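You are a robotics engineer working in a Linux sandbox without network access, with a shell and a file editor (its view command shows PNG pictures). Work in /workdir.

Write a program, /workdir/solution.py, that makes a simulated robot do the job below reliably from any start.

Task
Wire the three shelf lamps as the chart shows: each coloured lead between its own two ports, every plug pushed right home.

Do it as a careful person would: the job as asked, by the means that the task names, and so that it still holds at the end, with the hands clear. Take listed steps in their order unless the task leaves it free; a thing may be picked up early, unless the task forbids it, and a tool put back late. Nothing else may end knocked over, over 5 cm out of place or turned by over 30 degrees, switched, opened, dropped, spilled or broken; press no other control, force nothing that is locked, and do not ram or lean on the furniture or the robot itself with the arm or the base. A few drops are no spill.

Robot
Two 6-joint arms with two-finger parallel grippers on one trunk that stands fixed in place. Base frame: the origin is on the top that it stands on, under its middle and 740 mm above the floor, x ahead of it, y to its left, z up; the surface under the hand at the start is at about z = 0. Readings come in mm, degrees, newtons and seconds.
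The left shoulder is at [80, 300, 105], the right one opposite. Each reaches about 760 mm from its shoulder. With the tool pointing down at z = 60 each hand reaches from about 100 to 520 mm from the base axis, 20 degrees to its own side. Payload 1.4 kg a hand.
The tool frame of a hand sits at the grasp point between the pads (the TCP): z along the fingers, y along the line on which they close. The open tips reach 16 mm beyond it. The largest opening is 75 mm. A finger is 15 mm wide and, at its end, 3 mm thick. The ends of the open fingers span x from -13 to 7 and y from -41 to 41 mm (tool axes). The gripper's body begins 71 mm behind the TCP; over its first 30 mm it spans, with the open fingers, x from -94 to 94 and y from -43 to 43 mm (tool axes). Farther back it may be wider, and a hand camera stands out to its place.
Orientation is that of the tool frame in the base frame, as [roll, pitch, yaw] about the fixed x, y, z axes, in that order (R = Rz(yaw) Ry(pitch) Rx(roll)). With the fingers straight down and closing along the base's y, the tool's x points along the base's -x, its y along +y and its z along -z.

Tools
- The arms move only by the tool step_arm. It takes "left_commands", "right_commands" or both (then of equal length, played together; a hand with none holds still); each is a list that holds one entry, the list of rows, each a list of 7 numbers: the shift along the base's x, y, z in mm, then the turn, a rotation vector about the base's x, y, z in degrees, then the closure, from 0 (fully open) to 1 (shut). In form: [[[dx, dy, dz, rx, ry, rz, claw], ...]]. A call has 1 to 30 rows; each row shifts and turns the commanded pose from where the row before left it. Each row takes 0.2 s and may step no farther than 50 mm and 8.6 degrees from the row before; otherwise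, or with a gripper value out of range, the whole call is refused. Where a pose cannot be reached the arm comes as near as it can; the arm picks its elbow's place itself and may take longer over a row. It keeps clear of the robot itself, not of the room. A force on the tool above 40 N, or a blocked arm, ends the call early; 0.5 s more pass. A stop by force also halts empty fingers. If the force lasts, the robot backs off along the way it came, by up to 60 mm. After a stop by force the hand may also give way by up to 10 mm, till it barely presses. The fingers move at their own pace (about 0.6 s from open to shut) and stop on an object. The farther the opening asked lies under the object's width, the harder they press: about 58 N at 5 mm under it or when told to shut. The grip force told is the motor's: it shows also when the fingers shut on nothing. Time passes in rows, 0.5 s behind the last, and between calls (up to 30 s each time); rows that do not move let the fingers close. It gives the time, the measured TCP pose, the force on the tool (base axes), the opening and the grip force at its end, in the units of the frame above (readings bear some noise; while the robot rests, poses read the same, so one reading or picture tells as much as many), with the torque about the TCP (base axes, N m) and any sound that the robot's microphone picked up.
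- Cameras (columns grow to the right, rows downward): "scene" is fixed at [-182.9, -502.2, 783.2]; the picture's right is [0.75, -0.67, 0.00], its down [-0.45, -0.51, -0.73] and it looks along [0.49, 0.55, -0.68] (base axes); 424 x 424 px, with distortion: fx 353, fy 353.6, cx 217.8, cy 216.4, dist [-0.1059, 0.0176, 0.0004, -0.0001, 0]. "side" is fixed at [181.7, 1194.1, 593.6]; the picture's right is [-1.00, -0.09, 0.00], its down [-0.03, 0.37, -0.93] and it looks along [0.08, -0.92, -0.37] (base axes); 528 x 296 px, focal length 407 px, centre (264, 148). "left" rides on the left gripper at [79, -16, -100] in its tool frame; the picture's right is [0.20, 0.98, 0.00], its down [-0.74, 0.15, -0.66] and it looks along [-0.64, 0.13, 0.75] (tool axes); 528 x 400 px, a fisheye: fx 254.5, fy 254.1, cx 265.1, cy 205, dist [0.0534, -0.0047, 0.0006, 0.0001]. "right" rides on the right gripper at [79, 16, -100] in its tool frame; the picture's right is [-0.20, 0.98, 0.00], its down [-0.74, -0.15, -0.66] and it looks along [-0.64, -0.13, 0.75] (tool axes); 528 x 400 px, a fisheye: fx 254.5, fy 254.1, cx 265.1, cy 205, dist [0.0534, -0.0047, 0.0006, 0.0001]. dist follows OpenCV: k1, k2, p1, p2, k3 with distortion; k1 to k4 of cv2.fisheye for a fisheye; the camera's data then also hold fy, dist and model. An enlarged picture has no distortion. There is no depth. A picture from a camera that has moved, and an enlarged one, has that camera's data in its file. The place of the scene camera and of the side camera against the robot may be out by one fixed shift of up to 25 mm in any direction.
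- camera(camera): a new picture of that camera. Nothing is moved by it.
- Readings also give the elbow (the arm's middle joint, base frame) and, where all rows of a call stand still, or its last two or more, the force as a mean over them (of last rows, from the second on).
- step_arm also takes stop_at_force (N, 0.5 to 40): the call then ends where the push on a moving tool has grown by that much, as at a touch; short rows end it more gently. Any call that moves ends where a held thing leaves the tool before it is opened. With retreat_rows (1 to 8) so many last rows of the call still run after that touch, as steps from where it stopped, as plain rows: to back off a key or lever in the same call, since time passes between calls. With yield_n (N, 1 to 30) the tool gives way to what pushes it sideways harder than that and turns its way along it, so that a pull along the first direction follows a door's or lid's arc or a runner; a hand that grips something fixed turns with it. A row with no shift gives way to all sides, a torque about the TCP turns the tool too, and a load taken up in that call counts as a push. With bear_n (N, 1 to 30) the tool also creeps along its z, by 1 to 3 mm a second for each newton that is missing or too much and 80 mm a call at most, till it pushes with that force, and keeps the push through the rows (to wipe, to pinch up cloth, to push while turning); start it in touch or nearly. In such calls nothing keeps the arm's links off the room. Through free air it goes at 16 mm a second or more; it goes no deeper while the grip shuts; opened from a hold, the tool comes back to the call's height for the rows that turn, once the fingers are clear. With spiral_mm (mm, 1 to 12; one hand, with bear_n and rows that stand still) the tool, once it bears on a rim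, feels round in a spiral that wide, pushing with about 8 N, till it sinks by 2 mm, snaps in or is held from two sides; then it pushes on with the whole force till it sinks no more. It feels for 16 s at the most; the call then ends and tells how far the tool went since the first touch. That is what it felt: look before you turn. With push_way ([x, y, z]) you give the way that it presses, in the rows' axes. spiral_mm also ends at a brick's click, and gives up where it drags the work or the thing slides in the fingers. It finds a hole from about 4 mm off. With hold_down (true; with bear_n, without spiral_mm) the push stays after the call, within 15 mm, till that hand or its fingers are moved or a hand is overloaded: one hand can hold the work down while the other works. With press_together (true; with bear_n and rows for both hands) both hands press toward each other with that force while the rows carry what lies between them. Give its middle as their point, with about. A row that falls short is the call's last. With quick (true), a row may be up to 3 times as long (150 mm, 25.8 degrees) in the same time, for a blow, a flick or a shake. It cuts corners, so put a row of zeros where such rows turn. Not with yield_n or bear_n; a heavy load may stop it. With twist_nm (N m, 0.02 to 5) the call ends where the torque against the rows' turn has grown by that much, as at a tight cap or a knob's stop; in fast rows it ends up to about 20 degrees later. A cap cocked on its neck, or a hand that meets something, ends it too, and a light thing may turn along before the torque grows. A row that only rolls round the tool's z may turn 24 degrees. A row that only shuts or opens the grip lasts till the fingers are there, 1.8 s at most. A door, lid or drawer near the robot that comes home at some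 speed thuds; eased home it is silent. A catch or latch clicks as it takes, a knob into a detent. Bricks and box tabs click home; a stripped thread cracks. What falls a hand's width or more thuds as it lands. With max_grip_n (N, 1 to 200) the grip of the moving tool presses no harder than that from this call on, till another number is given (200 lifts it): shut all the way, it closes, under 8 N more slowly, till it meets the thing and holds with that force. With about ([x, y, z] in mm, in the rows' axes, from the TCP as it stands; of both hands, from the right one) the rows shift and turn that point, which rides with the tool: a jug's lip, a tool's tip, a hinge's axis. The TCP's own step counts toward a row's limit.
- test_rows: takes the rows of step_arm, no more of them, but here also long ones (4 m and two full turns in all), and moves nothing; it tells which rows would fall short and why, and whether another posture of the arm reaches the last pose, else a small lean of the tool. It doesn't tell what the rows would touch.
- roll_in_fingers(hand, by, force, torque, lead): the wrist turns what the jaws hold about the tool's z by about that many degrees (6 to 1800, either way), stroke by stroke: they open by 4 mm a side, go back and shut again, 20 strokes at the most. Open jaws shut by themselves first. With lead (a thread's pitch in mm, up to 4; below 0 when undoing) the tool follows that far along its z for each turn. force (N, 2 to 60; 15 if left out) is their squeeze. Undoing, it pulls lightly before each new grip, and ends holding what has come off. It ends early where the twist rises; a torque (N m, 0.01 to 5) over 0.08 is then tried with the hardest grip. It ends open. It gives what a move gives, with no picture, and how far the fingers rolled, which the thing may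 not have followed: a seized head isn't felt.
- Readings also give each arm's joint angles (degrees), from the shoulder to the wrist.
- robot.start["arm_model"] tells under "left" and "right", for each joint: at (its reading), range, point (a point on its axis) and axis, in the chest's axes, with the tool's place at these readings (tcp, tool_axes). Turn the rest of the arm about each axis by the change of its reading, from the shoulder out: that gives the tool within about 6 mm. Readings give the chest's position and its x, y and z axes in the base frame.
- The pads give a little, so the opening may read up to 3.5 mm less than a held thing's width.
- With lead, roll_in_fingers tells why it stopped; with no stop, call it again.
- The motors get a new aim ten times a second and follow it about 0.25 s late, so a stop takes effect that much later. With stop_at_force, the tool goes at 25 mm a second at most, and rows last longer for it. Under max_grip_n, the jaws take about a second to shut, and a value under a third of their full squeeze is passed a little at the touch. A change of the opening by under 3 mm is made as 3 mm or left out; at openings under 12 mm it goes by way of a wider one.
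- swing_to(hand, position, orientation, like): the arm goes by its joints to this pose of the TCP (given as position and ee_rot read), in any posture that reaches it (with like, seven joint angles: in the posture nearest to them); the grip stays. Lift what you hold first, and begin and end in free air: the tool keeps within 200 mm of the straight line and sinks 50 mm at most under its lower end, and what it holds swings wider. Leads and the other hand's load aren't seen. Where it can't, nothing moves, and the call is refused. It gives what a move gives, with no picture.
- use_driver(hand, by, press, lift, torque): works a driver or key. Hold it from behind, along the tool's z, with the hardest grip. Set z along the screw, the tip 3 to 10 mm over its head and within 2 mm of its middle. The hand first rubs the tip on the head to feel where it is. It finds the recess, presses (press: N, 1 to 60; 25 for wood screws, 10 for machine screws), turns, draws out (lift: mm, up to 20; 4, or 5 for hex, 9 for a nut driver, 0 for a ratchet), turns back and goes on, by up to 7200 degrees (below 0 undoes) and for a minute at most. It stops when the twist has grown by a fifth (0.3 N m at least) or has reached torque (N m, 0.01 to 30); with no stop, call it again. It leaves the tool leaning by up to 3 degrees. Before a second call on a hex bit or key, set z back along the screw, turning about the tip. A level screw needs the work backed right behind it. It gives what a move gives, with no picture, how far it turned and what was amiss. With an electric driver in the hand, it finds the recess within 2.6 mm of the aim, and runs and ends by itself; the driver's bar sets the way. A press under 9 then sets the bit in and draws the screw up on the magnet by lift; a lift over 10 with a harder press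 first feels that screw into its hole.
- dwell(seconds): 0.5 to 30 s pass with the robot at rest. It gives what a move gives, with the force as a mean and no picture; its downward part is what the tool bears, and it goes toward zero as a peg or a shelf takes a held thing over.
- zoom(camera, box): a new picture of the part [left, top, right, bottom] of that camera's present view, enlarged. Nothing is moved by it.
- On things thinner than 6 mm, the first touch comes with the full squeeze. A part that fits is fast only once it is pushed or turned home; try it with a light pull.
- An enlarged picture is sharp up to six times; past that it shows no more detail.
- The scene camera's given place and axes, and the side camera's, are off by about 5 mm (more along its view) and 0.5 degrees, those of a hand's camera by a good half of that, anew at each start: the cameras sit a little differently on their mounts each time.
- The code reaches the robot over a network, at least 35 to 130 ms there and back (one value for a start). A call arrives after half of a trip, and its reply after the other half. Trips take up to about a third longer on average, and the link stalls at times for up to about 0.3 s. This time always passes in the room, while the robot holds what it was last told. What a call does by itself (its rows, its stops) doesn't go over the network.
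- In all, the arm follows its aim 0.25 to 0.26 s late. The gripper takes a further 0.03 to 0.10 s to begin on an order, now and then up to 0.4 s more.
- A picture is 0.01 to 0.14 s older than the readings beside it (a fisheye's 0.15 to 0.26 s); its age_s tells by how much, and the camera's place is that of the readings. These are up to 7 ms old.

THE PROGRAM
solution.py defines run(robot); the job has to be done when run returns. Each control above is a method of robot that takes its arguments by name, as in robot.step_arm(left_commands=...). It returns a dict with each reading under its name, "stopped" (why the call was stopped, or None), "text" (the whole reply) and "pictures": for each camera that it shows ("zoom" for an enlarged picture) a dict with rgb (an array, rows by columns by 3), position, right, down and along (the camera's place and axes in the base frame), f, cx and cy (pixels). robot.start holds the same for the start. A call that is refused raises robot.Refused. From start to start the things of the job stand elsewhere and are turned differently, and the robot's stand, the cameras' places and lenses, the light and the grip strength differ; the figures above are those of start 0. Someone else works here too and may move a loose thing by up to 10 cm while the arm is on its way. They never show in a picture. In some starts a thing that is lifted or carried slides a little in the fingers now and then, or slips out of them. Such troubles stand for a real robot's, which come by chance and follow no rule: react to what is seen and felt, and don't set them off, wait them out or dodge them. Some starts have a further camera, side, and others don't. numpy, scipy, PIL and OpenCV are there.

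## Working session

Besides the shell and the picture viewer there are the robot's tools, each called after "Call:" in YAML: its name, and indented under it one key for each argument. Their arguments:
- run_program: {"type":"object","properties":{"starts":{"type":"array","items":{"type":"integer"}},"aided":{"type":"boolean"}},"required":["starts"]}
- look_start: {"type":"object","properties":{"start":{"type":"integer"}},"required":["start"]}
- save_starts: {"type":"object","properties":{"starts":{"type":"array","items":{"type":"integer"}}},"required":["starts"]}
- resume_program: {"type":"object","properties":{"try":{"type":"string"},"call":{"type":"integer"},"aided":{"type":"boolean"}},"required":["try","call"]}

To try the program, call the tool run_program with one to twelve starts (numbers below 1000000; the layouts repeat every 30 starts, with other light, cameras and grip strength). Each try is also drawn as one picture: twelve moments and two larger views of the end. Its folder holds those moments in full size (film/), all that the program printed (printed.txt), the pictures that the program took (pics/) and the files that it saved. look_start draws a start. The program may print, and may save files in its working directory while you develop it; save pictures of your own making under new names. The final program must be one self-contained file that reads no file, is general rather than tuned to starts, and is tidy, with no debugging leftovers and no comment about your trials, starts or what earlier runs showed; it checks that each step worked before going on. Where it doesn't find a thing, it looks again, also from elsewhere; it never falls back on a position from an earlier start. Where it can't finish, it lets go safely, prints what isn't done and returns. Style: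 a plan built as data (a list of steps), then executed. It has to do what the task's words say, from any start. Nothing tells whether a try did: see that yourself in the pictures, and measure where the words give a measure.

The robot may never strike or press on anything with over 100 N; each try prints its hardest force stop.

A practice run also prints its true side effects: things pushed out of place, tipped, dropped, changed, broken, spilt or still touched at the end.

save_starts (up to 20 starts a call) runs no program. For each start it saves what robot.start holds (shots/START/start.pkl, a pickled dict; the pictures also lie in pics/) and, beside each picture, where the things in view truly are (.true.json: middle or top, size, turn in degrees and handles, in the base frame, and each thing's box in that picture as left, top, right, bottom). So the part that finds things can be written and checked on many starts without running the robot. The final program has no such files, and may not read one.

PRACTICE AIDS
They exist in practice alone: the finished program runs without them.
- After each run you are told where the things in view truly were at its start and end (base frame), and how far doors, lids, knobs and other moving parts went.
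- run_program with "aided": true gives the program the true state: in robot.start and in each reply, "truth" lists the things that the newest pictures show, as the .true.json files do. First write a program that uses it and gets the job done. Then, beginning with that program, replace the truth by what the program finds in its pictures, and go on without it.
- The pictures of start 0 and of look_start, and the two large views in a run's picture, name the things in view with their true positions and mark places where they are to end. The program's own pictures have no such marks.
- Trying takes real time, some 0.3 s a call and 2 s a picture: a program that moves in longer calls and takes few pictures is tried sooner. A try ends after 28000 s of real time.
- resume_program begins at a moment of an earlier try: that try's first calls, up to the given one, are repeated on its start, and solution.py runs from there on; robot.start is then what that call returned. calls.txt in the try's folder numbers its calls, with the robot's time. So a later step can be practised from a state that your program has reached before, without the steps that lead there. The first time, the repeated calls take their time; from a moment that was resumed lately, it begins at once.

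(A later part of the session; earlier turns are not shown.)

```bash
cd /workdir; wc -l src/*.py; cat src/h_job.py
```

```text
  193 src/a_base.py
  128 src/b_board.py
   32 src/bb_chart.py
   56 src/c_hand.py
  366 src/d_plug.py
  246 src/e_arm.py
   78 src/f_room.py
  689 src/h_job.py
   50 src/i_plan.py
 1838 total


# ---------------------------------------------------------------- ways to take a plug

LEANS = (35, 41, 28, 47, 22)        # forward leans of the tool with which a plug can be put in
OPEN = 28.0
HOME = 0.6                          # a plug that stands out by more than this is pressed again
# The forces of each press, how far it rocks the plug, and how deep that must have got for the next one.
PRESSES = (((11, 14, 17, 20, 22, 24), 0, -6.5), ((8, 15, 20, 22, *[25] * 14), 5, -2.5),
           ((8, 14, 20, 25, 28, 30, 32), 0, 0))
# `along` is where the pads take the plug behind its front face, `tips` their height over the table.
Pinch = namedtuple("Pinch", "along gap tips", defaults=[2.5])
# `swivel` is the hand's heading against the plug's; a `direct` grasp can put the plug into its port.
Grasp = namedtuple("Grasp", "arm pinch lean swivel direct", defaults=[0, False])
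PINCHES = {Pinch(along, gap): abs(along - 16) / 3 + 1.5 * (gap < OPEN)
           for along in (16, 19, 13, 22, 10, 7) for gap in (OPEN, 20)}
NARROW = [Pinch(along, 18) for along in (16, 20, 12)]


def free_pinches(low, high):
    """The pinches that keep the fingers off the cables around a plug, the best first."""
    x, y = AROUND[..., 0], np.abs(AROUND[..., 1])
    costs = {}
    for pinch, cost in PINCHES.items():
        fingers = (np.abs(x + pinch.along + 1) < 9) & (y < pinch.gap / 2 + 4)
        costs[pinch] = cost + 0.5 * (low & fingers).sum() + 0.25 * (high & fingers).sum()
    note("  pinch", min(costs, key=costs.get), round(min(costs.values()), 1))  #dbg
    return [pinch for pinch in sorted(costs, key=costs.get)[:6] if costs[pinch] < min(15, min(costs.values()) + 6)]


def grasp_pose(frame, grasp):
    """The tool's pose that has the ends of its pads on a plug that lies in this frame."""
    heading = heading_of(frame) + grasp.swivel
    tool = leaning((0, 0, 0), heading, grasp.lean)
    corners = carry(tool, FINGER_OUTLINE[1:3])
    lowest = corners[corners[:, 2].argmin()]
    touch = lowest + turn(Z * heading) @ X * np.sign(grasp.lean) * 2 if grasp.lean else corners.mean(0)
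    place = carry(frame, -X * grasp.pinch.along) - touch
    return shifted(tool, [*place[:2], frame[2, 3] - AXIS_Z + grasp.pinch.tips - lowest[2]])


# ---------------------------------------------------------------- the job

class Job:
    def __init__(self, robot):
        self.robot = robot
        self.arms = [Arm(robot, side) for side in ("left", "right")]
        self.active = None
        self.table = {}             # the table's tint in each camera
        self.wiring = {}            # port: the colour that the chart asks for
        self.seated = set()         # ports that have their plug
        self.checked = set()        # ports whose plug was seen to be home since a lead was last touched
        self.sightings = []         # loose plugs
        self.last_seen = {}         # colour: where a loose plug was before it went out of sight
        self.carried = None         # the colour in the hand
        self.missed = []            # places where the fingers found no cable
        self.failures, self.pressed = Counter(), Counter()

    def ends(self, colour):
        """The two ports of a lead, the left one first."""
        return [port for port in PORTS if self.wiring[port] == colour]

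    def open_ends(self, colour):
        return [port for port in self.ends(colour) if port not in self.seated]

    def anchors(self, colour):
        return [port_place(port) for port in self.ends(colour) if port in self.seated]

    def tied(self):
        return {self.wiring[port] for port in self.seated}

    # ---- moving about

    def go(self, arm, goal, gap=None, height=75):
        """Take an arm to a pose. Only one arm is out at a time."""
        if self.active not in (None, arm):
            self.park()
        self.active, arm.bias = arm, np.clip(arm.bias, -0.6, 0.6)
        path = route(arm, goal, self.seated, height)
        arm.play(arm.led(path) + path[-1:], gap)

    def park(self):
        arm = self.active
        if arm is not None:
            self.go(arm, arm.own_side((265, 330, 125), 0, 8), height=110)
        self.active = None

    def clear_at(self, arm, tool, gap, shifts, but=None):
        """Whether an arm can stand at a pose with each of these shifts."""
        return all(stance(arm, shifted(tool, by), gap, self.seated - {but}) is not None for by in shifts)

    def hover(self, arm, tool, gap):
        """Bring the fingers over a grasp, and take a picture from there."""
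        above = shifted(tool, Z * 25)
        self.go(arm, above, gap, 85)
        if np.linalg.norm(arm.tool()[:3, 3] - above[:3, 3]) > 7:
            arm.settle(above, 4)
        self.observe(arm)

    def descend(self, arm, tool):
        if (arm.tool() - tool)[2, 3] > 19:
            arm.move(shifted(tool, Z * 18), 8)
        arm.move(shifted(tool, Z * 3), 6)
        with suppress(Short):
            arm.settle(tool)
        note("  down", arm.tool()[:3, 3] - tool[:3, 3])  #dbg
        if np.abs(arm.tool()[:3, 3] - tool[:3, 3]).max() > 6:
            raise Trouble("the fingers did not get down to the lead")

    def let_go(self, arm):
        arm.held = self.carried = None
        arm.grip(OPEN - 4)
        tool = arm.tool()
        arm.move(shifted(tool, [-6 if tool[0, 3] > -60 else 0, 0, 40]), 15)

    def nearest_arms(self, *places):
        def stretch(arm):
            shoulder = carry(arm.base(), arm.chain.points[0])
            return max(distance(place, shoulder) for place in places) - 80 * (arm is self.active)
        return sorted(self.arms, key=stretch)

    def first_in_reach(self, choices, gap):
        """Go to the first of these arms and poses that can be reached. Gives the arm, or None."""
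        for arm, tool in choices:
            if stance(arm, tool, gap, self.seated, 10) is not None:
                self.go(arm, tool, gap, 100)
                return arm
        return None

    # ---- seeing

    def masked(self, view):
        """Leave the seated plugs out of a picture."""
        for port in self.seated:
            ends = port_place(port) - X * np.array([[3], [BODY + 6]])
            if ((ends - view.frame[:3, 3]) @ view.frame[:3, 2] > 20).all():
                a, b = np.clip(view.project(ends), -3000, 3000).astype(int).tolist()
                cv2.line(view.hidden, a, b, 1, max(1, int(15 * view.scale(ends).max())))
        return view

    def observe(self, arm, spread=(4, 4, 4, 1, 1, 1), reaches=(8, 5, 3, 2)):
        """Take a picture, and put the arm's idea of its own place right by the board in it."""
        view = self.masked(arm.look())
        fix = fit_board(view, view.frame, [port for port in PORTS if port not in self.seated], reaches, spread)
        view.fixed = fix is not None and fix.share > 0.5
        note("  fix", fix and twist_of(inverse(view.frame) @ fix.frame), fix and round(fix.share, 2), fix and len(fix.ports))  #dbg
        if view.fixed:
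            arm.learn(fix, arm.joints)
            view.frame = arm.tool() @ arm.mount
        keep(view, "w", arm)  #dbg
        return view

    def close_up(self, arm, place, width):
        view = arm.zoom(place, width)
        view.maps = colour_maps(view, self.table[arm.side])
        return view

    def scan(self, arm, spot=None, colour=None):
        """Note the loose plugs in a new picture from above. Gives the picture.

        If plugs of this colour are missing from it, they are looked for in an enlarged one of the spot.
        """
        view = self.observe(arm)
        self.table[arm.side] = table_tint(view)
        view.maps = colour_maps(view, self.table[arm.side])
        view.plugs = find_plugs(view, COLOURS)
        if colour and sum(plug.colour == colour for plug in view.plugs) < len(self.open_ends(colour)):
            close = self.masked(self.close_up(arm, spot, 240))
            keep(close, "c", arm, colour=colour, table=self.table[arm.side])  #dbg
            view.plugs += [plug for plug in find_plugs(close, [colour])
                           if all(distance(plug.middle, other.middle) > 12 for other in view.plugs)]
        for old in list(self.sightings):
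            around = carry(old.frame, [(20, 0, 0), (-55, 0, 0), (-13, 20, 0), (-13, -20, 0)])
            if any(plug.colour == old.colour and distance(plug.middle, old.middle) < 30 for plug in view.plugs):
                self.sightings.remove(old)
            elif view.shows(view.project(around)).all() and view.scale(old.middle) > 0.9:
                self.sightings.remove(old)
                self.last_seen[old.colour] = old.middle
        self.sightings = view.plugs + self.sightings
        note("  seen", *[f"{p.colour[:3]}{p.frame[:2, 3]}{heading_of(p.frame):.0f}/{p.score:.2f}" for p in view.plugs])  #dbg
        return view

    def loose(self, colour):
        """The likeliest sightings of this colour, no more than there can be."""
        plugs = sorted((plug for plug in self.sightings if plug.colour == colour), key=lambda plug: plug.score < 0.75)
        return plugs[:len(self.open_ends(colour))]

    def look_down_on(self, spot, colour=None):
        """Bring a camera as steeply over a spot as it gets, and scan. Gives None if none gets there."""
        choices = []
        for rank, arm in enumerate(self.nearest_arms(spot)):
            out = spot - carry(arm.base(), arm.chain.points[0])
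            for heading, (lean, beyond) in product((0, np.degrees(np.arctan2(out[1], out[0]))), (
                    (-14, 5), (-7, 15), (0, 28), (0, 55), (0, 90), (8, 100), (18, 150))):
                tool = leaning((0, 0, 100), heading, lean)
                place = spot - turn(Z * heading) @ X * beyond - (tool @ arm.mount)[:3, 3]
                tool = shifted(tool, [min(place[0], -35), place[1], 0])
                choices.append((distance((tool @ arm.mount)[:3, 3], spot) + 40 * rank + 0.3 * abs(heading), arm, tool))
        arm = self.first_in_reach((choice[1:] for choice in sorted(choices, key=lambda choice: choice[0])), 60)
        return arm and self.scan(arm, spot, colour)

    # ---- first steps

    def find_board(self, arm):
        """Learn where the board stands and how the camera sits on the hand."""
        for place in (None, (350, 260, 130), (350, 130, 130), (330, 380, 150)):
            if place is not None:
                self.go(arm, arm.own_side(place, 0, 10), 75)
            view, joints = arm.look(4), arm.joints
            fix = search_board(view)
            note(arm.side, "board", fix and fix.frame[:3, 3], fix and round(fix.share, 2))  #dbg
            if fix is not None and fix.share > 0.6:
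                arm.stand = shifted(arm.stand, (fix.frame - view.frame)[:3, 3] * [1, 1, 0])
                break
        else:
            raise Trouble(f"the {arm.side} camera does not find the board")
        fits = []
        for place in ((250, 300, 125), (250, 200, 140), (280, 400, 140)):
            self.go(arm, arm.own_side(place, 0, 0), 75)
            fits.append(fit_mount(View(self.robot.camera(camera=arm.side)["pictures"][arm.side]), camera_mount(arm.side)))
            note(arm.side, "mount", twist_of(inverse(camera_mount(arm.side)) @ fits[-1][0]), fits[-1][1])  #dbg
            if fits[-1][1] > 0.7:
                break
        arm.mount = max(fits, key=lambda fit: fit[1])[0]
        arm.learn(fix, joints)

    def survey(self, arm):
        """Learn the arm's own errors from views of the board, and look for the plugs on its side."""
        fixed = 0
        for place, heading, lean in (((320, 240, 90), -20, 30), ((330, 110, 70), 25, 35),
                                     ((330, 200, 100), 0, 20), ((320, 300, 80), 0, 35)):
            if fixed < 2:
                self.go(arm, arm.own_side(place, heading, lean), 60)
                fixed += self.observe(arm, (8, 8, 8, 2, 2, 2), (14, 10, 6, 4, 3, 2)).fixed
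        if fixed < 2:
            raise Trouble(f"the {arm.side} camera has lost the board")
        for place in ((270, 60, 125), (270, 310, 125)):
            self.go(arm, arm.own_side(place, 0, 3))
            self.scan(arm)
        note(arm.side, "errors", arm.errors)  #dbg

    def read_chart(self):
        readings = Counter()
        for place, heading, lean in (((360, 125, 190), -20, 80), ((370, 60, 180), -20, 85), ((380, 180, 190), -35, 85)):
            for arm in sorted(self.arms, key=lambda arm: arm is not self.active):
                self.go(arm, arm.own_side(place, heading, lean), 75)
                view = arm.zoom(CHART_FOOT + 150 * CHART_UP, 620)
                keep(view, "z", arm)  #dbg
                readings += chart_readings(view)
                note("  chart", [(" ".join(c[:3] for c in k), n) for k, n in readings.most_common(2)])  #dbg
                for colours, count in readings.most_common(1):
                    if count >= 15 and count > 0.8 * readings.total():
                        self.wiring = dict(zip(PORTS, colours))
                        return
        raise Trouble("the chart could not be read")

    # ---- in which order

    def clash(self, first, later):
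        """What speaks against wiring the first of these leads while the later one still lies loose.

        Its plugs should not lie among the other's cables, and its hoop should not come to lie on the
        other's plugs, nor round them, least of all if the two leads belong far apart.
        """
        ours, theirs = ([PORTS[port] for port in self.ends(colour)] for colour in (first, later))
        apart = ramp(max(ours[1] - theirs[0], theirs[1] - ours[0]), 30, 120)
        depths = np.array([hoop_depth(self.ends(first), plug.middle) for plug in self.loose(later)])
        cost = 2 * bell(depths, 25).sum() + (0, 1 + 6 * apart, 0.3 + 3 * apart)[(depths > 0).sum()]
        for plug, other in product(self.loose(first), self.loose(later)):
            back, side, _ = carry(inverse(other.frame), plug.middle)
            cost += 1.5 * (-230 < back < 0) * bell(side, 18)
        setbacks = [sum(self.failures[port] for port in self.ends(colour)) for colour in (first, later)]
        return cost + 1.5 * max(0, setbacks[0] - setbacks[1]) + 3 * (later in self.tied())

    def open_ports(self):
        """The ports that still want a plug, lead by lead. The plug that is ahead on a lead's way goes first."""
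        wanted = [port for port in PORTS if port not in self.seated]
        colours = list(dict.fromkeys(self.wiring[port] for port in wanted))
        clashes = {pair: self.clash(*pair) for pair in permutations(colours, 2)}
        ports = []
        for colour in min(permutations(colours), key=lambda order: sum(clashes[pair] for pair in combinations(order, 2))):
            ends = self.open_ends(colour)
            leftward = sum(PORTS[port] - plug.middle[1] for port, plug in product(ends, self.loose(colour))) > 0
< truncated lines 295-418 >
...ed(low, Z * 32), 12)
            view = self.measure_hold(arm)
            if not cable_on_top(view, arm.tool() @ arm.held, self.carried, self.tied()) or anyway and last:
                return
            note("  cable on top")  #dbg
            with suppress(Short):
                arm.move(low, 10)
        raise Trouble(f"another cable lies over the {self.carried} plug")

    def measure_hold(self, arm):
        """Put right how the plug sits in the fingers, where it may have slid. Gives the picture."""
        if arm.opening < 8:
            raise Trouble(f"the {self.carried} plug slipped out")
        guess = arm.tool() @ arm.held
        view, best = self.close_up(arm, middle_of(guess), 55), 0.5
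        for slide, sink, tilt in ((0, 0, 0), (-5, 0, 0), (5, 0, 0), (0, -3, 0), (0, 0, 10), (0, 0, -10)):
            start = guess @ pose((slide - BODY / 2, 0, sink), turn(Y * tilt)) @ pose(X * BODY / 2)
            frame, share = fit_plug(view, start, self.carried, (2, 0.5, 2, 0.01, 3, 1.2))
            share -= 0.01 * np.linalg.norm(twist_of(inverse(guess) @ frame))
            if share > best:
                arm.held, best = inverse(arm.tool()) @ frame, share + 0.1
            if best > 0.75:
                break
        keep(view, "h", arm, plug=arm.tool() @ arm.held, guess=guess, colour=self.carried, table=self.table[arm.side])  #dbg
        note("  hold", twist_of(inverse(guess) @ arm.tool() @ arm.held), round(best - 0.1, 2))  #dbg
        return view

    # ---- putting it down

    def lay_aside(self, arm, port):
        """Lay the held plug on a free spot from which it can be taken straight to its port."""
        colour, goal, here = self.carried, port_place(port), (arm.tool() @ arm.held)[:3, 3]
        hoops = [self.ends(other) for other in self.tied() - {colour}]

        def cost(frame):
            middle = middle_of(frame)
            crowd = sum(bell(distance(middle, plug.middle), 35) for plug in self.sightings)
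            crowd += sum(bell(hoop_depth(ends, middle), 25) for ends in hoops)
            return 0.3 * distance(middle, goal) + 0.3 * distance(middle, here) + abs(heading_of(frame)) + 150 * crowd

        frames = [lying((x, y), heading) for x in (-100, -130, -165, -200) for y in np.arange(-300, 301, 30) + goal[1]
                  for heading in range(-150, 181, 30)
                  if all(distance(np.array([x, y]), end) < 290 for end in self.anchors(colour))]
        choice = None
        for frame in sorted(frames, key=cost)[:500]:
            tool = shifted(frame, Z * 2) @ inverse(arm.held)
            joints = arm.joints_for(tool)
            if joints is not None and not arm.chain.cramped(joints) and all(
                    stance(arm, shifted(tool, Z * up), OPEN, self.seated, 6) is not None for up in (0, 70)):
                direct = any(grasp.direct for grasp in islice(self.grasps(frame, list(PINCHES)[:1], port), 1))
                choice = (frame, tool) if direct or choice is None else choice
                if direct:
                    break
        if choice is None:
            raise Trouble(f"there is no place for the {colour} plug")
        frame, tool = choice
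        note("  lay", frame[:2, 3], round(heading_of(frame)))  #dbg
        self.go(arm, shifted(tool, Z * 20), height=85)
        arm.move(shifted(tool, Z * 2), 5)
        self.let_go(arm)
        self.sightings.insert(0, Plug(colour, frame, 1))

    def drag(self, colour, spot, tail=None):
        """Pull a plug that can't be taken out into the open by its own cable. Gives whether there was a way."""
        for behind in (50, 110, 0):
            view = self.look_down_on(spot - behind * X)
            for frame, shift in pulls(view, colour, spot, tail, self.tied())[:80] if view else ():
                place = frame[:3, 3]
                if any(distance(place, old) < 20 for old in self.missed[-4:]) or any(
                        distance(place + shift, end) > max(distance(place, end) + 15, 340 - distance(place, spot))
                        for end in self.anchors(colour)):
                    continue
                for arm, lean, swivel in product(self.nearest_arms(place), (0, 20), (0, 180)):
                    tool = grasp_pose(frame, Grasp(arm, Pinch(0, 20, 0.5), lean, swivel))
                    if self.clear_at(arm, tool, OPEN, (0 * Z, 70 * Z, shift, shift + 70 * Z)):
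                        note("  drag", place[:2], round(heading_of(frame)), shift)  #dbg
                        self.pull_cable(arm, tool, shift)
                        self.last_seen[colour] = spot + shift
                        return True
        return False

    def pull_cable(self, arm, tool, shift):
        self.hover(arm, tool, 20)
        self.descend(arm, tool)
        arm.grip(0)
        note("  shut", arm.opening)  #dbg
        if arm.opening < 0.5:
            self.missed.append(tool[:3, 3])
            raise Trouble("the fingers missed the cable")
        with suppress(Short):
            arm.move(shifted(tool, shift + Z * 4), 8)
        self.let_go(arm)

    # ---- putting it in

    def line_up(self, arm, port, offset):
        """Run the plug's tip up to the hole until it gets there in line. Gives the joints and their lead."""
        goal = seated_frame(port, -BARREL - 3) @ pose(offset) @ inverse(arm.held)
        end, start = (arm.joints_for(shifted(goal, -back * X), arm.joints) for back in (0, 12))
        if end is None or start is None:
            raise Trouble(f"the {arm.side} arm can't reach {port}")
        way = np.where(end >= start, 1.0, -1.0)
        start = end - way * np.maximum(np.abs(end - start), 0.7)
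        lead = 0.8 * way * FRICTION
        for run_up in range(6):
            arm.play([start + lead - 1.6 * way * FRICTION] * 3 + list(np.linspace(start, end, 7) + lead))
            miss = carry(arm.tool() @ arm.held, X * BARREL) - port_place(port) - offset
            note("  line", miss)  #dbg
            if np.hypot(*miss[1:]) < 0.8 + 0.15 * run_up and abs(miss[0] + 3) < 2.5:
                break
            lead += (0.75 if run_up == 0 else 0.5) * np.clip(end - arm.joints, -2, 2)
        return end, lead

    def press(self, arm, home, lead, forces, rock=0):
        """Press the held plug in with these forces, rocking it by so many degrees, and ease off.

        Gives whether it snapped.
        """
        slopes, text = arm.chain.slopes(home, carry(arm.held, X * BARREL / 2))[1], ""
        tilts = [turn(X * 45 * k) @ Y * rock * (1 < k < len(forces) - 1) for k in range(len(forces))]
        try:
            text += arm.play([home + lead + arm.strain(home, X * force)
                              + np.linalg.solve(slopes, np.r_[0, 0, 0, tilt @ arm.base()[:3, :3]])
                              for force, tilt in zip(forces, tilts)])
            arm.play([home + arm.strain(home, X * force) for force in (18, 12, 6, 2, 0)])
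        except Stopped as stop:
            text += stop.text
        note("  pressed", (arm.tool() @ arm.held)[:3, 3], "snap" in text, rock, max(forces))  #dbg
        return "snap" in text

    def push_in(self, arm, port, offset):
        """One try at the hole. Gives whether the plug snapped home."""
        end, lead = self.line_up(arm, port, offset)
        home = arm.joints_for(seated_frame(port, -2) @ pose(offset) @ inverse(arm.held), end)
        if home is None:
            raise Trouble(f"the {arm.side} arm can't reach {port}")
        snapped = "snap" in arm.play(list(np.linspace(end, home, 8)[1:] + lead) + [
            home + lead / 2 + arm.strain(home, X * force) for force in np.linspace(1, 8, 6)])
        miss = (arm.tool() @ arm.held)[:3, 3] - port_place(port)
        note("  touch", miss)  #dbg
        for forces, rock, entered in PRESSES if snapped or np.abs(miss[1:]).max() < 5 else ():
            snapped |= self.press(arm, home, lead / 2, forces, rock)
            if snapped or (arm.tool() @ arm.held)[0, 3] < entered:
                break
        return snapped

    def insert(self, arm, port):
        """Carry the held plug to its port, close along the board where the hoops are low, and put it in.

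        Gives False if it has come to sit in the fingers so that the hand can't do that.
        """
        tool = arm.tool()
        ahead = shifted(tool, [max(0, -80 - tool[0, 3]), 0, 90 - tool[2, 3]])
        if any(hoop_depth(self.ends(other), tool[:3, 3]) > -30 for other in self.tied() - {self.carried}):
            if stance(arm, ahead, OPEN, self.seated, 10) is not None:
                self.go(arm, ahead, height=90)
        front = seated_frame(port, -BARREL - 14)
        self.go(arm, front @ inverse(arm.held), height=90)
        for offset in np.array(((0, 0, 0), (0, 0, 0), (0, 0, -2), (0, 0, 2), (0, 2, 0), (0, -2, 0)), float):
            arm.bias = np.zeros(6)
            arm.move(front @ inverse(arm.held), 6)
            self.observe(arm)
            self.measure_hold(arm)
            if not self.fits(arm, arm.held, port, 1):
                return False
            if self.push_in(arm, port, offset):
                self.seated.add(port)
                self.let_go(arm)
                return True
        raise Trouble(f"the {self.carried} plug did not go into {port}")

    def connect(self, port):
        """Put a plug of the chart's colour into this port. After a failure, it is first pulled into the open."""
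        colour, setbacks = self.wiring[port], self.failures[port] % 3
        self.checked.clear()
        for _ in range(5):
            try:
                plug, cables = self.locate(port)
            except Hidden:
                if self.drag(colour, self.last_seen.get(colour, port_place(port) - 60 * X)):
                    continue
                raise
            pinches = free_pinches(*cables)
            grasp = next(self.grasps(plug.frame, pinches or NARROW, port), None)
            note("  grasp", grasp and (grasp.arm.side, grasp[1:]))  #dbg
            wanted, setbacks = setbacks > bool(pinches), 0
            if (grasp is None or wanted) and self.drag(colour, plug.middle, plug.frame):
                continue
            if grasp is None:
                break
            arm, tool = grasp.arm, grasp_pose(plug.frame, grasp)
            aside = next((shift for shift in ways_out(plug.frame, cables)
                          if self.clear_at(arm, tool, grasp.pinch.gap, (shift, shift + 70 * Z))), 0 * Z)
            self.take(plug, grasp, aside * (not pinches))
            self.lift_clear(arm, aside, anyway=self.failures[port] > 1)
            if grasp.direct and self.fits(arm, arm.held, port) and self.insert(arm, port):
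                return
            self.lay_aside(arm, port)
        raise Trouble(f"the {colour} plug could not be taken")

    # ---- checking

    def overlook(self, port, elsewhere):
        """Bring a camera over a port, in line with the face of its box. Gives the arm."""
        def flaw(choice):
            arm, tool = choice
            camera = tool @ arm.mount
            across, down, along = carry(inverse(camera), port_place(port))
            ray = port_place(port) - camera[:3, 3]
            unseen = not (-0.7 * along < down < -0.08 * along and abs(across) < 0.5 * along)
            stay = 3 * (arm is self.active) + 5 * (tool is here)
            return 100 * unseen + 60 * abs(unit(ray)[0]) + np.linalg.norm(ray) / 20 - stay

        here = self.active and self.active.tool()
        choices = [(arm, leaning(np.array([x, PORTS[port], z]) + turn(Z * heading) @ X * ahead, heading, lean))
                   for arm, x, z, heading, lean, ahead in product(
                       self.arms, (-40, -25, -10, 15), (105, 130, 160), (90, -90, 60, -60), (0, 15, 30), (25, -25))]
        if elsewhere:
            choices = [(arm, tool) for arm, tool in choices if np.linalg.norm((tool - here)[:3, 3]) > 40]
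        elif self.active and flaw((self.active, here)) < 12:
            return self.active
        arm = self.first_in_reach(sorted(choices, key=flaw), 20)
        if arm is None:
            raise Trouble(f"no camera gets over {port}")
        self.observe(arm)
        return arm

    def check(self, port):
        """See that the plug is in this port and right home, and press it again if it stands out."""
        colour, readings = self.wiring[port], []
        for elsewhere in (False, True):
            arm = self.overlook(port, elsewhere)
            view = self.close_up(arm, port_place(port) - 15 * X, 75)
            keep(view, "s", arm, port=port, colour=colour, table=self.table[arm.side])  #dbg
            out = stand_out(view, port, colour)
            note("  check", port, out if out is None else round(out, 2), np.round(view.fit[1:], 2).tolist(), view.frame[:3, 3] - port_place(port), true_depth(port))  #dbg
            readings += [] if out is None else [out]
            if readings and min(readings) < (2 * HOME if self.pressed[port] else HOME):
                return self.checked.add(port)
        if not readings:
            self.seated.discard(port)
            self.last_seen[colour] = port_place(port) - 80 * X
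            raise Trouble(f"the {colour} plug has come out of {port}")
        self.pressed[port] += 1
        self.press_again(port, min(readings))

    def press_again(self, port, out):
        frame, pinch = seated_frame(port, -out), Pinch(17, 24)
        for arm, lean in product(self.nearest_arms(frame[:3, 3]), LEANS):
            grasp = Grasp(arm, pinch, lean)
            tool = grasp_pose(frame, grasp)
            if self.clear_at(arm, tool, pinch.gap, (X * out, Z * 45), but=port):
                self.checked.clear()
                self.hover(arm, tool, pinch.gap)
                self.pinch_plug(grasp, frame, self.wiring[port])
                home = arm.joints_for(shifted(arm.tool(), X * max(0, out - 2)), arm.joints)
                self.press(arm, arm.joints if home is None else home, 0, (2, 5, 8, 11, 14, 17, 20, 23, 26, 28, 29))
                return self.let_go(arm)
        raise Trouble(f"no hand gets to the plug in {port}")

    # ---- after trouble

    def recover(self):
        """Lay down what is carried, and lift the hand clear."""
        arm = self.active
        if arm is None:
            return
        try:
            if self.carried is not None:
                plug = arm.tool() @ arm.held
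                self.last_seen[self.carried] = middle_of(plug)
                if arm.opening > 3 and plug[2, 3] > AXIS_Z + 8:
                    back = X * min(0, -90 - plug[0, 3])
                    arm.move(shifted(arm.tool(), back), 10)
                    self.last_seen[self.carried] += back
                    arm.move(shifted(arm.tool(), Z * max(AXIS_Z + 5 - plug[2, 3], 22 - arm.tool()[2, 3])), 8)
        except Trouble as trouble:
            print(trouble)
        try:
            if arm.tool()[2, 3] < 70 or arm.gap < 10:
                self.let_go(arm)
        except Trouble as trouble:
            print(trouble)
```

```bash
cd /workdir; sed -n 292,422p src/h_job.py; cat src/i_plan.py
```

```text
        if view is None:
            return None
        near = [other for other in view.plugs if other.colour == plug.colour and distance(other.middle, plug.middle) < 30]
        plug = min(near, key=lambda other: distance(other.middle, plug.middle), default=plug)
        self.sightings = [other for other in self.sightings if other is not plug]
        close = self.close_up(self.active, carry(plug.frame, -X * 22), 140)
        frame, score = refind_plug(close, plug.frame, plug.colour)
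        cables = cables_around(close, frame, plug.colour, self.tied())
        keep(close, "t", self.active, plug=frame, guess=plug.frame, colour=plug.colour, cables=cables, tied=self.tied(), table=self.table[self.active.side])  #dbg
        note("  top", frame[:2, 3], round(heading_of(frame)), round(score, 2), cables[0].sum(), cables[1].sum())  #dbg
        if score < 0.55:
            self.last_seen[plug.colour] = plug.middle
            return None
        self.sightings.insert(0, Plug(plug.colour, frame, score))
        return self.sightings[0], cables

    def locate(self, port):
        """A loose plug for this port, freshly seen from close above, and the cables around it.

        The left plug is kept for the left port, so that the lead gets no loop.
        """
        colour, missed, found = self.wiring[port], [], None
        side = (1 if port == self.ends(colour)[0] else -1) * (1 if self.failures[port] % 4 < 3 else -1)
        grid = [np.array([x, y, 0.]) for x in (-120, -240) for y in range(-450, 451, 150)]
        for _ in range(len(grid) + 6):
            known = [plug for plug in self.loose(colour) if sum(distance(plug.middle, old) < 15 for old in missed) < 2]
            plug = max(known, key=lambda plug: side * plug.middle[1], default=None)
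            if found and (plug is None or side * (plug.middle - found[0].middle)[1] < 20):
                return found
            if plug is not None:
                found = self.inspect(plug)
                missed.append(plug.middle)
            elif grid:
                grid.sort(key=lambda spot: distance(spot, self.last_seen.get(colour, port_place(port))))
                self.look_down_on(grid.pop(0), colour)
        raise Hidden(f"no loose {colour} plug was found")

    def fits(self, arm, held, port, room=2, margin=2, bend=0):
        """Whether this arm, with its elbow bent so far, can put a plug that it holds like this into the port."""
        stances = (stance(arm, seated_frame(port, depth) @ inverse(held), OPEN, self.seated, room, margin)
                   for depth in (0, -30))
        return all(joints is not None and joints[2] > bend for joints in stances)

    def grasps(self, frame, pinches, port):
        """The ways to take a plug that lies like this, those that lead straight to the port first."""
        arms = self.nearest_arms(frame[:3, 3], port_place(port))
        direct = [(Grasp(arm, pinch, lean, 0, True), bend) for pinch in pinches[:4] for bend in (55, 40)
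                  for leans in (LEANS[:3], LEANS[3:]) for arm in arms for lean in leans]
        others = [(Grasp(arm, pinch, lean, skew + about), 0) for skew in (0, 25, -25) for pinch in pinches
                  for arm in arms for lean in (20, 0, 35, -20, -35) for about in (0, 180)
                  if skew == 0 or pinch.gap == OPEN]
        for grasp, bend in direct + others:
            tool = grasp_pose(frame, grasp)
            if self.clear_at(grasp.arm, tool, grasp.pinch.gap, (0 * Z, 70 * Z)) and (
                    not grasp.direct or self.fits(grasp.arm, inverse(tool) @ frame, port, 4, 8, bend)):
                yield grasp

    def pinch_plug(self, grasp, frame, colour):
        """Bring the open fingers down round a plug, shut them, and note how it sits there."""
        arm = grasp.arm
        for _ in range(2):
            self.descend(arm, grasp_pose(frame, grasp))
            view = arm.zoom(middle_of(frame), 55)
            closer, share = fit_plug(view, frame, colour, (3, 3, 1, 0.01, 1.5, 5))
            keep(view, "g", arm, plug=closer, guess=frame, colour=colour)  #dbg
            note("  between", twist_of(inverse(frame) @ closer), round(share, 2))  #dbg
            frame = closer if share > 0.5 else frame
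            if abs((arm.tool() - grasp_pose(frame, grasp))[:3, 3] @ frame[:3, 0]) < 3.5 or share < 0.7:
                break
        held = inverse(arm.tool()) @ frame
        along, across = unit(held[:3, 0] * [1, 0, 1]), np.sign(held[1, 1]) * Y
        arm.held = pose(held[:3, 3] * [1, 0, 1], np.column_stack([along, across, np.cross(along, across)]))
        arm.grip(0)
        note("  shut", arm.opening)  #dbg
        if not 9 < arm.opening < 12.8:
            raise Trouble(f"the fingers did not shut on the {colour} plug alone")

    def brush(self, arm, tool, aside, gap):
        """Sweep the shut fingertips from aside over the back of a plug and open them, to push cables off it."""
        arm.move(shifted(tool, aside + Z * 16), 6)
        arm.settle(shifted(tool, aside + Z * 12.5), (3, 3, 1.2), 2)
        note("  brush from", (arm.tool() - tool)[:3, 3])  #dbg
        arm.move(shifted(tool, Z * 12.5 - 2 * unit(aside)), 4)
        note("  brush to", (arm.tool() - tool)[:3, 3])  #dbg
        arm.grip(gap)
        keep(arm.zoom(tool[:3, 3], 90), "b", arm)  #dbg
        arm.settle(shifted(tool, Z * 11), 1.5, 2)

    def take(self, plug, grasp, aside):
        """Take a plug. With a shift `aside` the fingers come from there, past the cables that lie over it."""
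        arm, frame, brushing = grasp.arm, plug.frame, aside.any()
        self.hover(arm, shifted(grasp_pose(frame, grasp), aside), 0 if brushing else grasp.pinch.gap)
        view = self.close_up(arm, middle_of(frame), 70)
        seen, score = refind_plug(view, frame, plug.colour)
        keep(view, "v", arm, plug=seen, guess=frame, colour=plug.colour, table=self.table[arm.side])  #dbg
        note("  hover", twist_of(inverse(frame) @ seen), round(score, 2))  #dbg
        if score < 0.35 and not brushing:
            raise Trouble(f"the {plug.colour} plug is no longer there")
        frame = blend(frame, seen, 0.7) if score > 0.6 else frame
        if brushing:
            self.brush(arm, grasp_pose(frame, grasp), aside, grasp.pinch.gap)
        self.pinch_plug(grasp, frame, plug.colour)
        self.carried = plug.colour
        self.sightings = [old for old in self.sightings
                          if old.colour != plug.colour or distance(old.middle, plug.middle) > 25]

    def lift_clear(self, arm, aside, anyway):
        """Lift the held plug, first drawing it aside from under the cables that lie over it."""
        down, back = arm.tool(), -(arm.tool() @ arm.held)[:3, 0] * [1, 1, 0]
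        for last, shift in enumerate((aside, aside + 25 * back)):
            if shift.any():
                note("  draw out", shift)  #dbg
                with suppress(Short):
                    arm.move(shifted(down, shift + Z * 3), 8)
            low = shifted(down, (arm.tool() - down)[:3, 3] * [1, 1, 0] + Z * 3)
            arm.move(shifted(low, Z * 32), 12)
            view = self.measure_hold(arm)
            if not cable_on_top(view, arm.tool() @ arm.held, self.carried, self.tied()) or anyway and last:
                return
            note("  cable on top")  #dbg
            with suppress(Short):
                arm.move(low, 10)
        raise Trouble(f"another cable lies over the {self.carried} plug")

    def measure_hold(self, arm):
        """Put right how the plug sits in the fingers, where it may have slid. Gives the picture."""
        if arm.opening < 8:
            raise Trouble(f"the {self.carried} plug slipped out")
        guess = arm.tool() @ arm.held
        view, best = self.close_up(arm, middle_of(guess), 55), 0.5
        for slide, sink, tilt in ((0, 0, 0), (-5, 0, 0), (5, 0, 0), (0, -3, 0), (0, 0, 10), (0, 0, -10)):


# ---------------------------------------------------------------- the plan

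TRIES, TIME_LIMIT = 8, 4000
Step = namedtuple("Step", "name subject action arguments")


def preparation(job):
    steps = []
    for arm in job.arms:
        steps += [Step(f"find the board with the {arm.side} hand", arm.side, job.find_board, [arm]),
                  Step(f"look over the {arm.side} side", arm.side, job.survey, [arm])]
    return steps + [Step("read the chart", "chart", job.read_chart, [])]


def wiring_plan(job):
    """The steps that are left: plugs to put in, then a look at every plug that has not had one since."""
    ports = [port for port in job.open_ports() if job.failures[port] < TRIES]
    steps = [Step(f"put a {job.wiring[port]} plug into {port}", port, job.connect, [port]) for port in ports]
    order = list(PORTS)[::1 if job.active is job.arms[0] else -1]
    return steps or [Step(f"check {port}", port, job.check, [port]) for port in order
                     if port in job.seated - job.checked and job.failures[port] < TRIES and job.pressed[port] < 4]


def execute(job, steps):
    """Carry out steps until one fails. Gives whether all of them worked."""
    for step in steps:
        note("==", step.name)  #dbg
        try:
            step.action(*step.arguments)
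        except Exception as trouble:
            if not isinstance(trouble, Trouble): import traceback; note("EXC", traceback.format_exc())  #dbg
            note("!!", trouble)  #dbg
            print(f"Could not {step.name}: {trouble}.")
            job.failures[step.subject] += 1
            job.recover()
            return False
    return True


def run(robot):
    job = Job(robot)
    if all(any(execute(job, [step]) for _ in range(3)) for step in preparation(job)):
        while (steps := wiring_plan(job)) and max(arm.time for arm in job.arms) < TIME_LIMIT:
            note("plan", *[step.subject for step in steps])  #dbg
            execute(job, steps)
    any(execute(job, [Step("take the hands away", "hands", job.park, [])]) for _ in range(3))
    left = [port for port in PORTS if port not in job.checked]
    print("Not done: " + ", ".join(left) + "." if left else "All ten plugs are in their ports and right home.")
```

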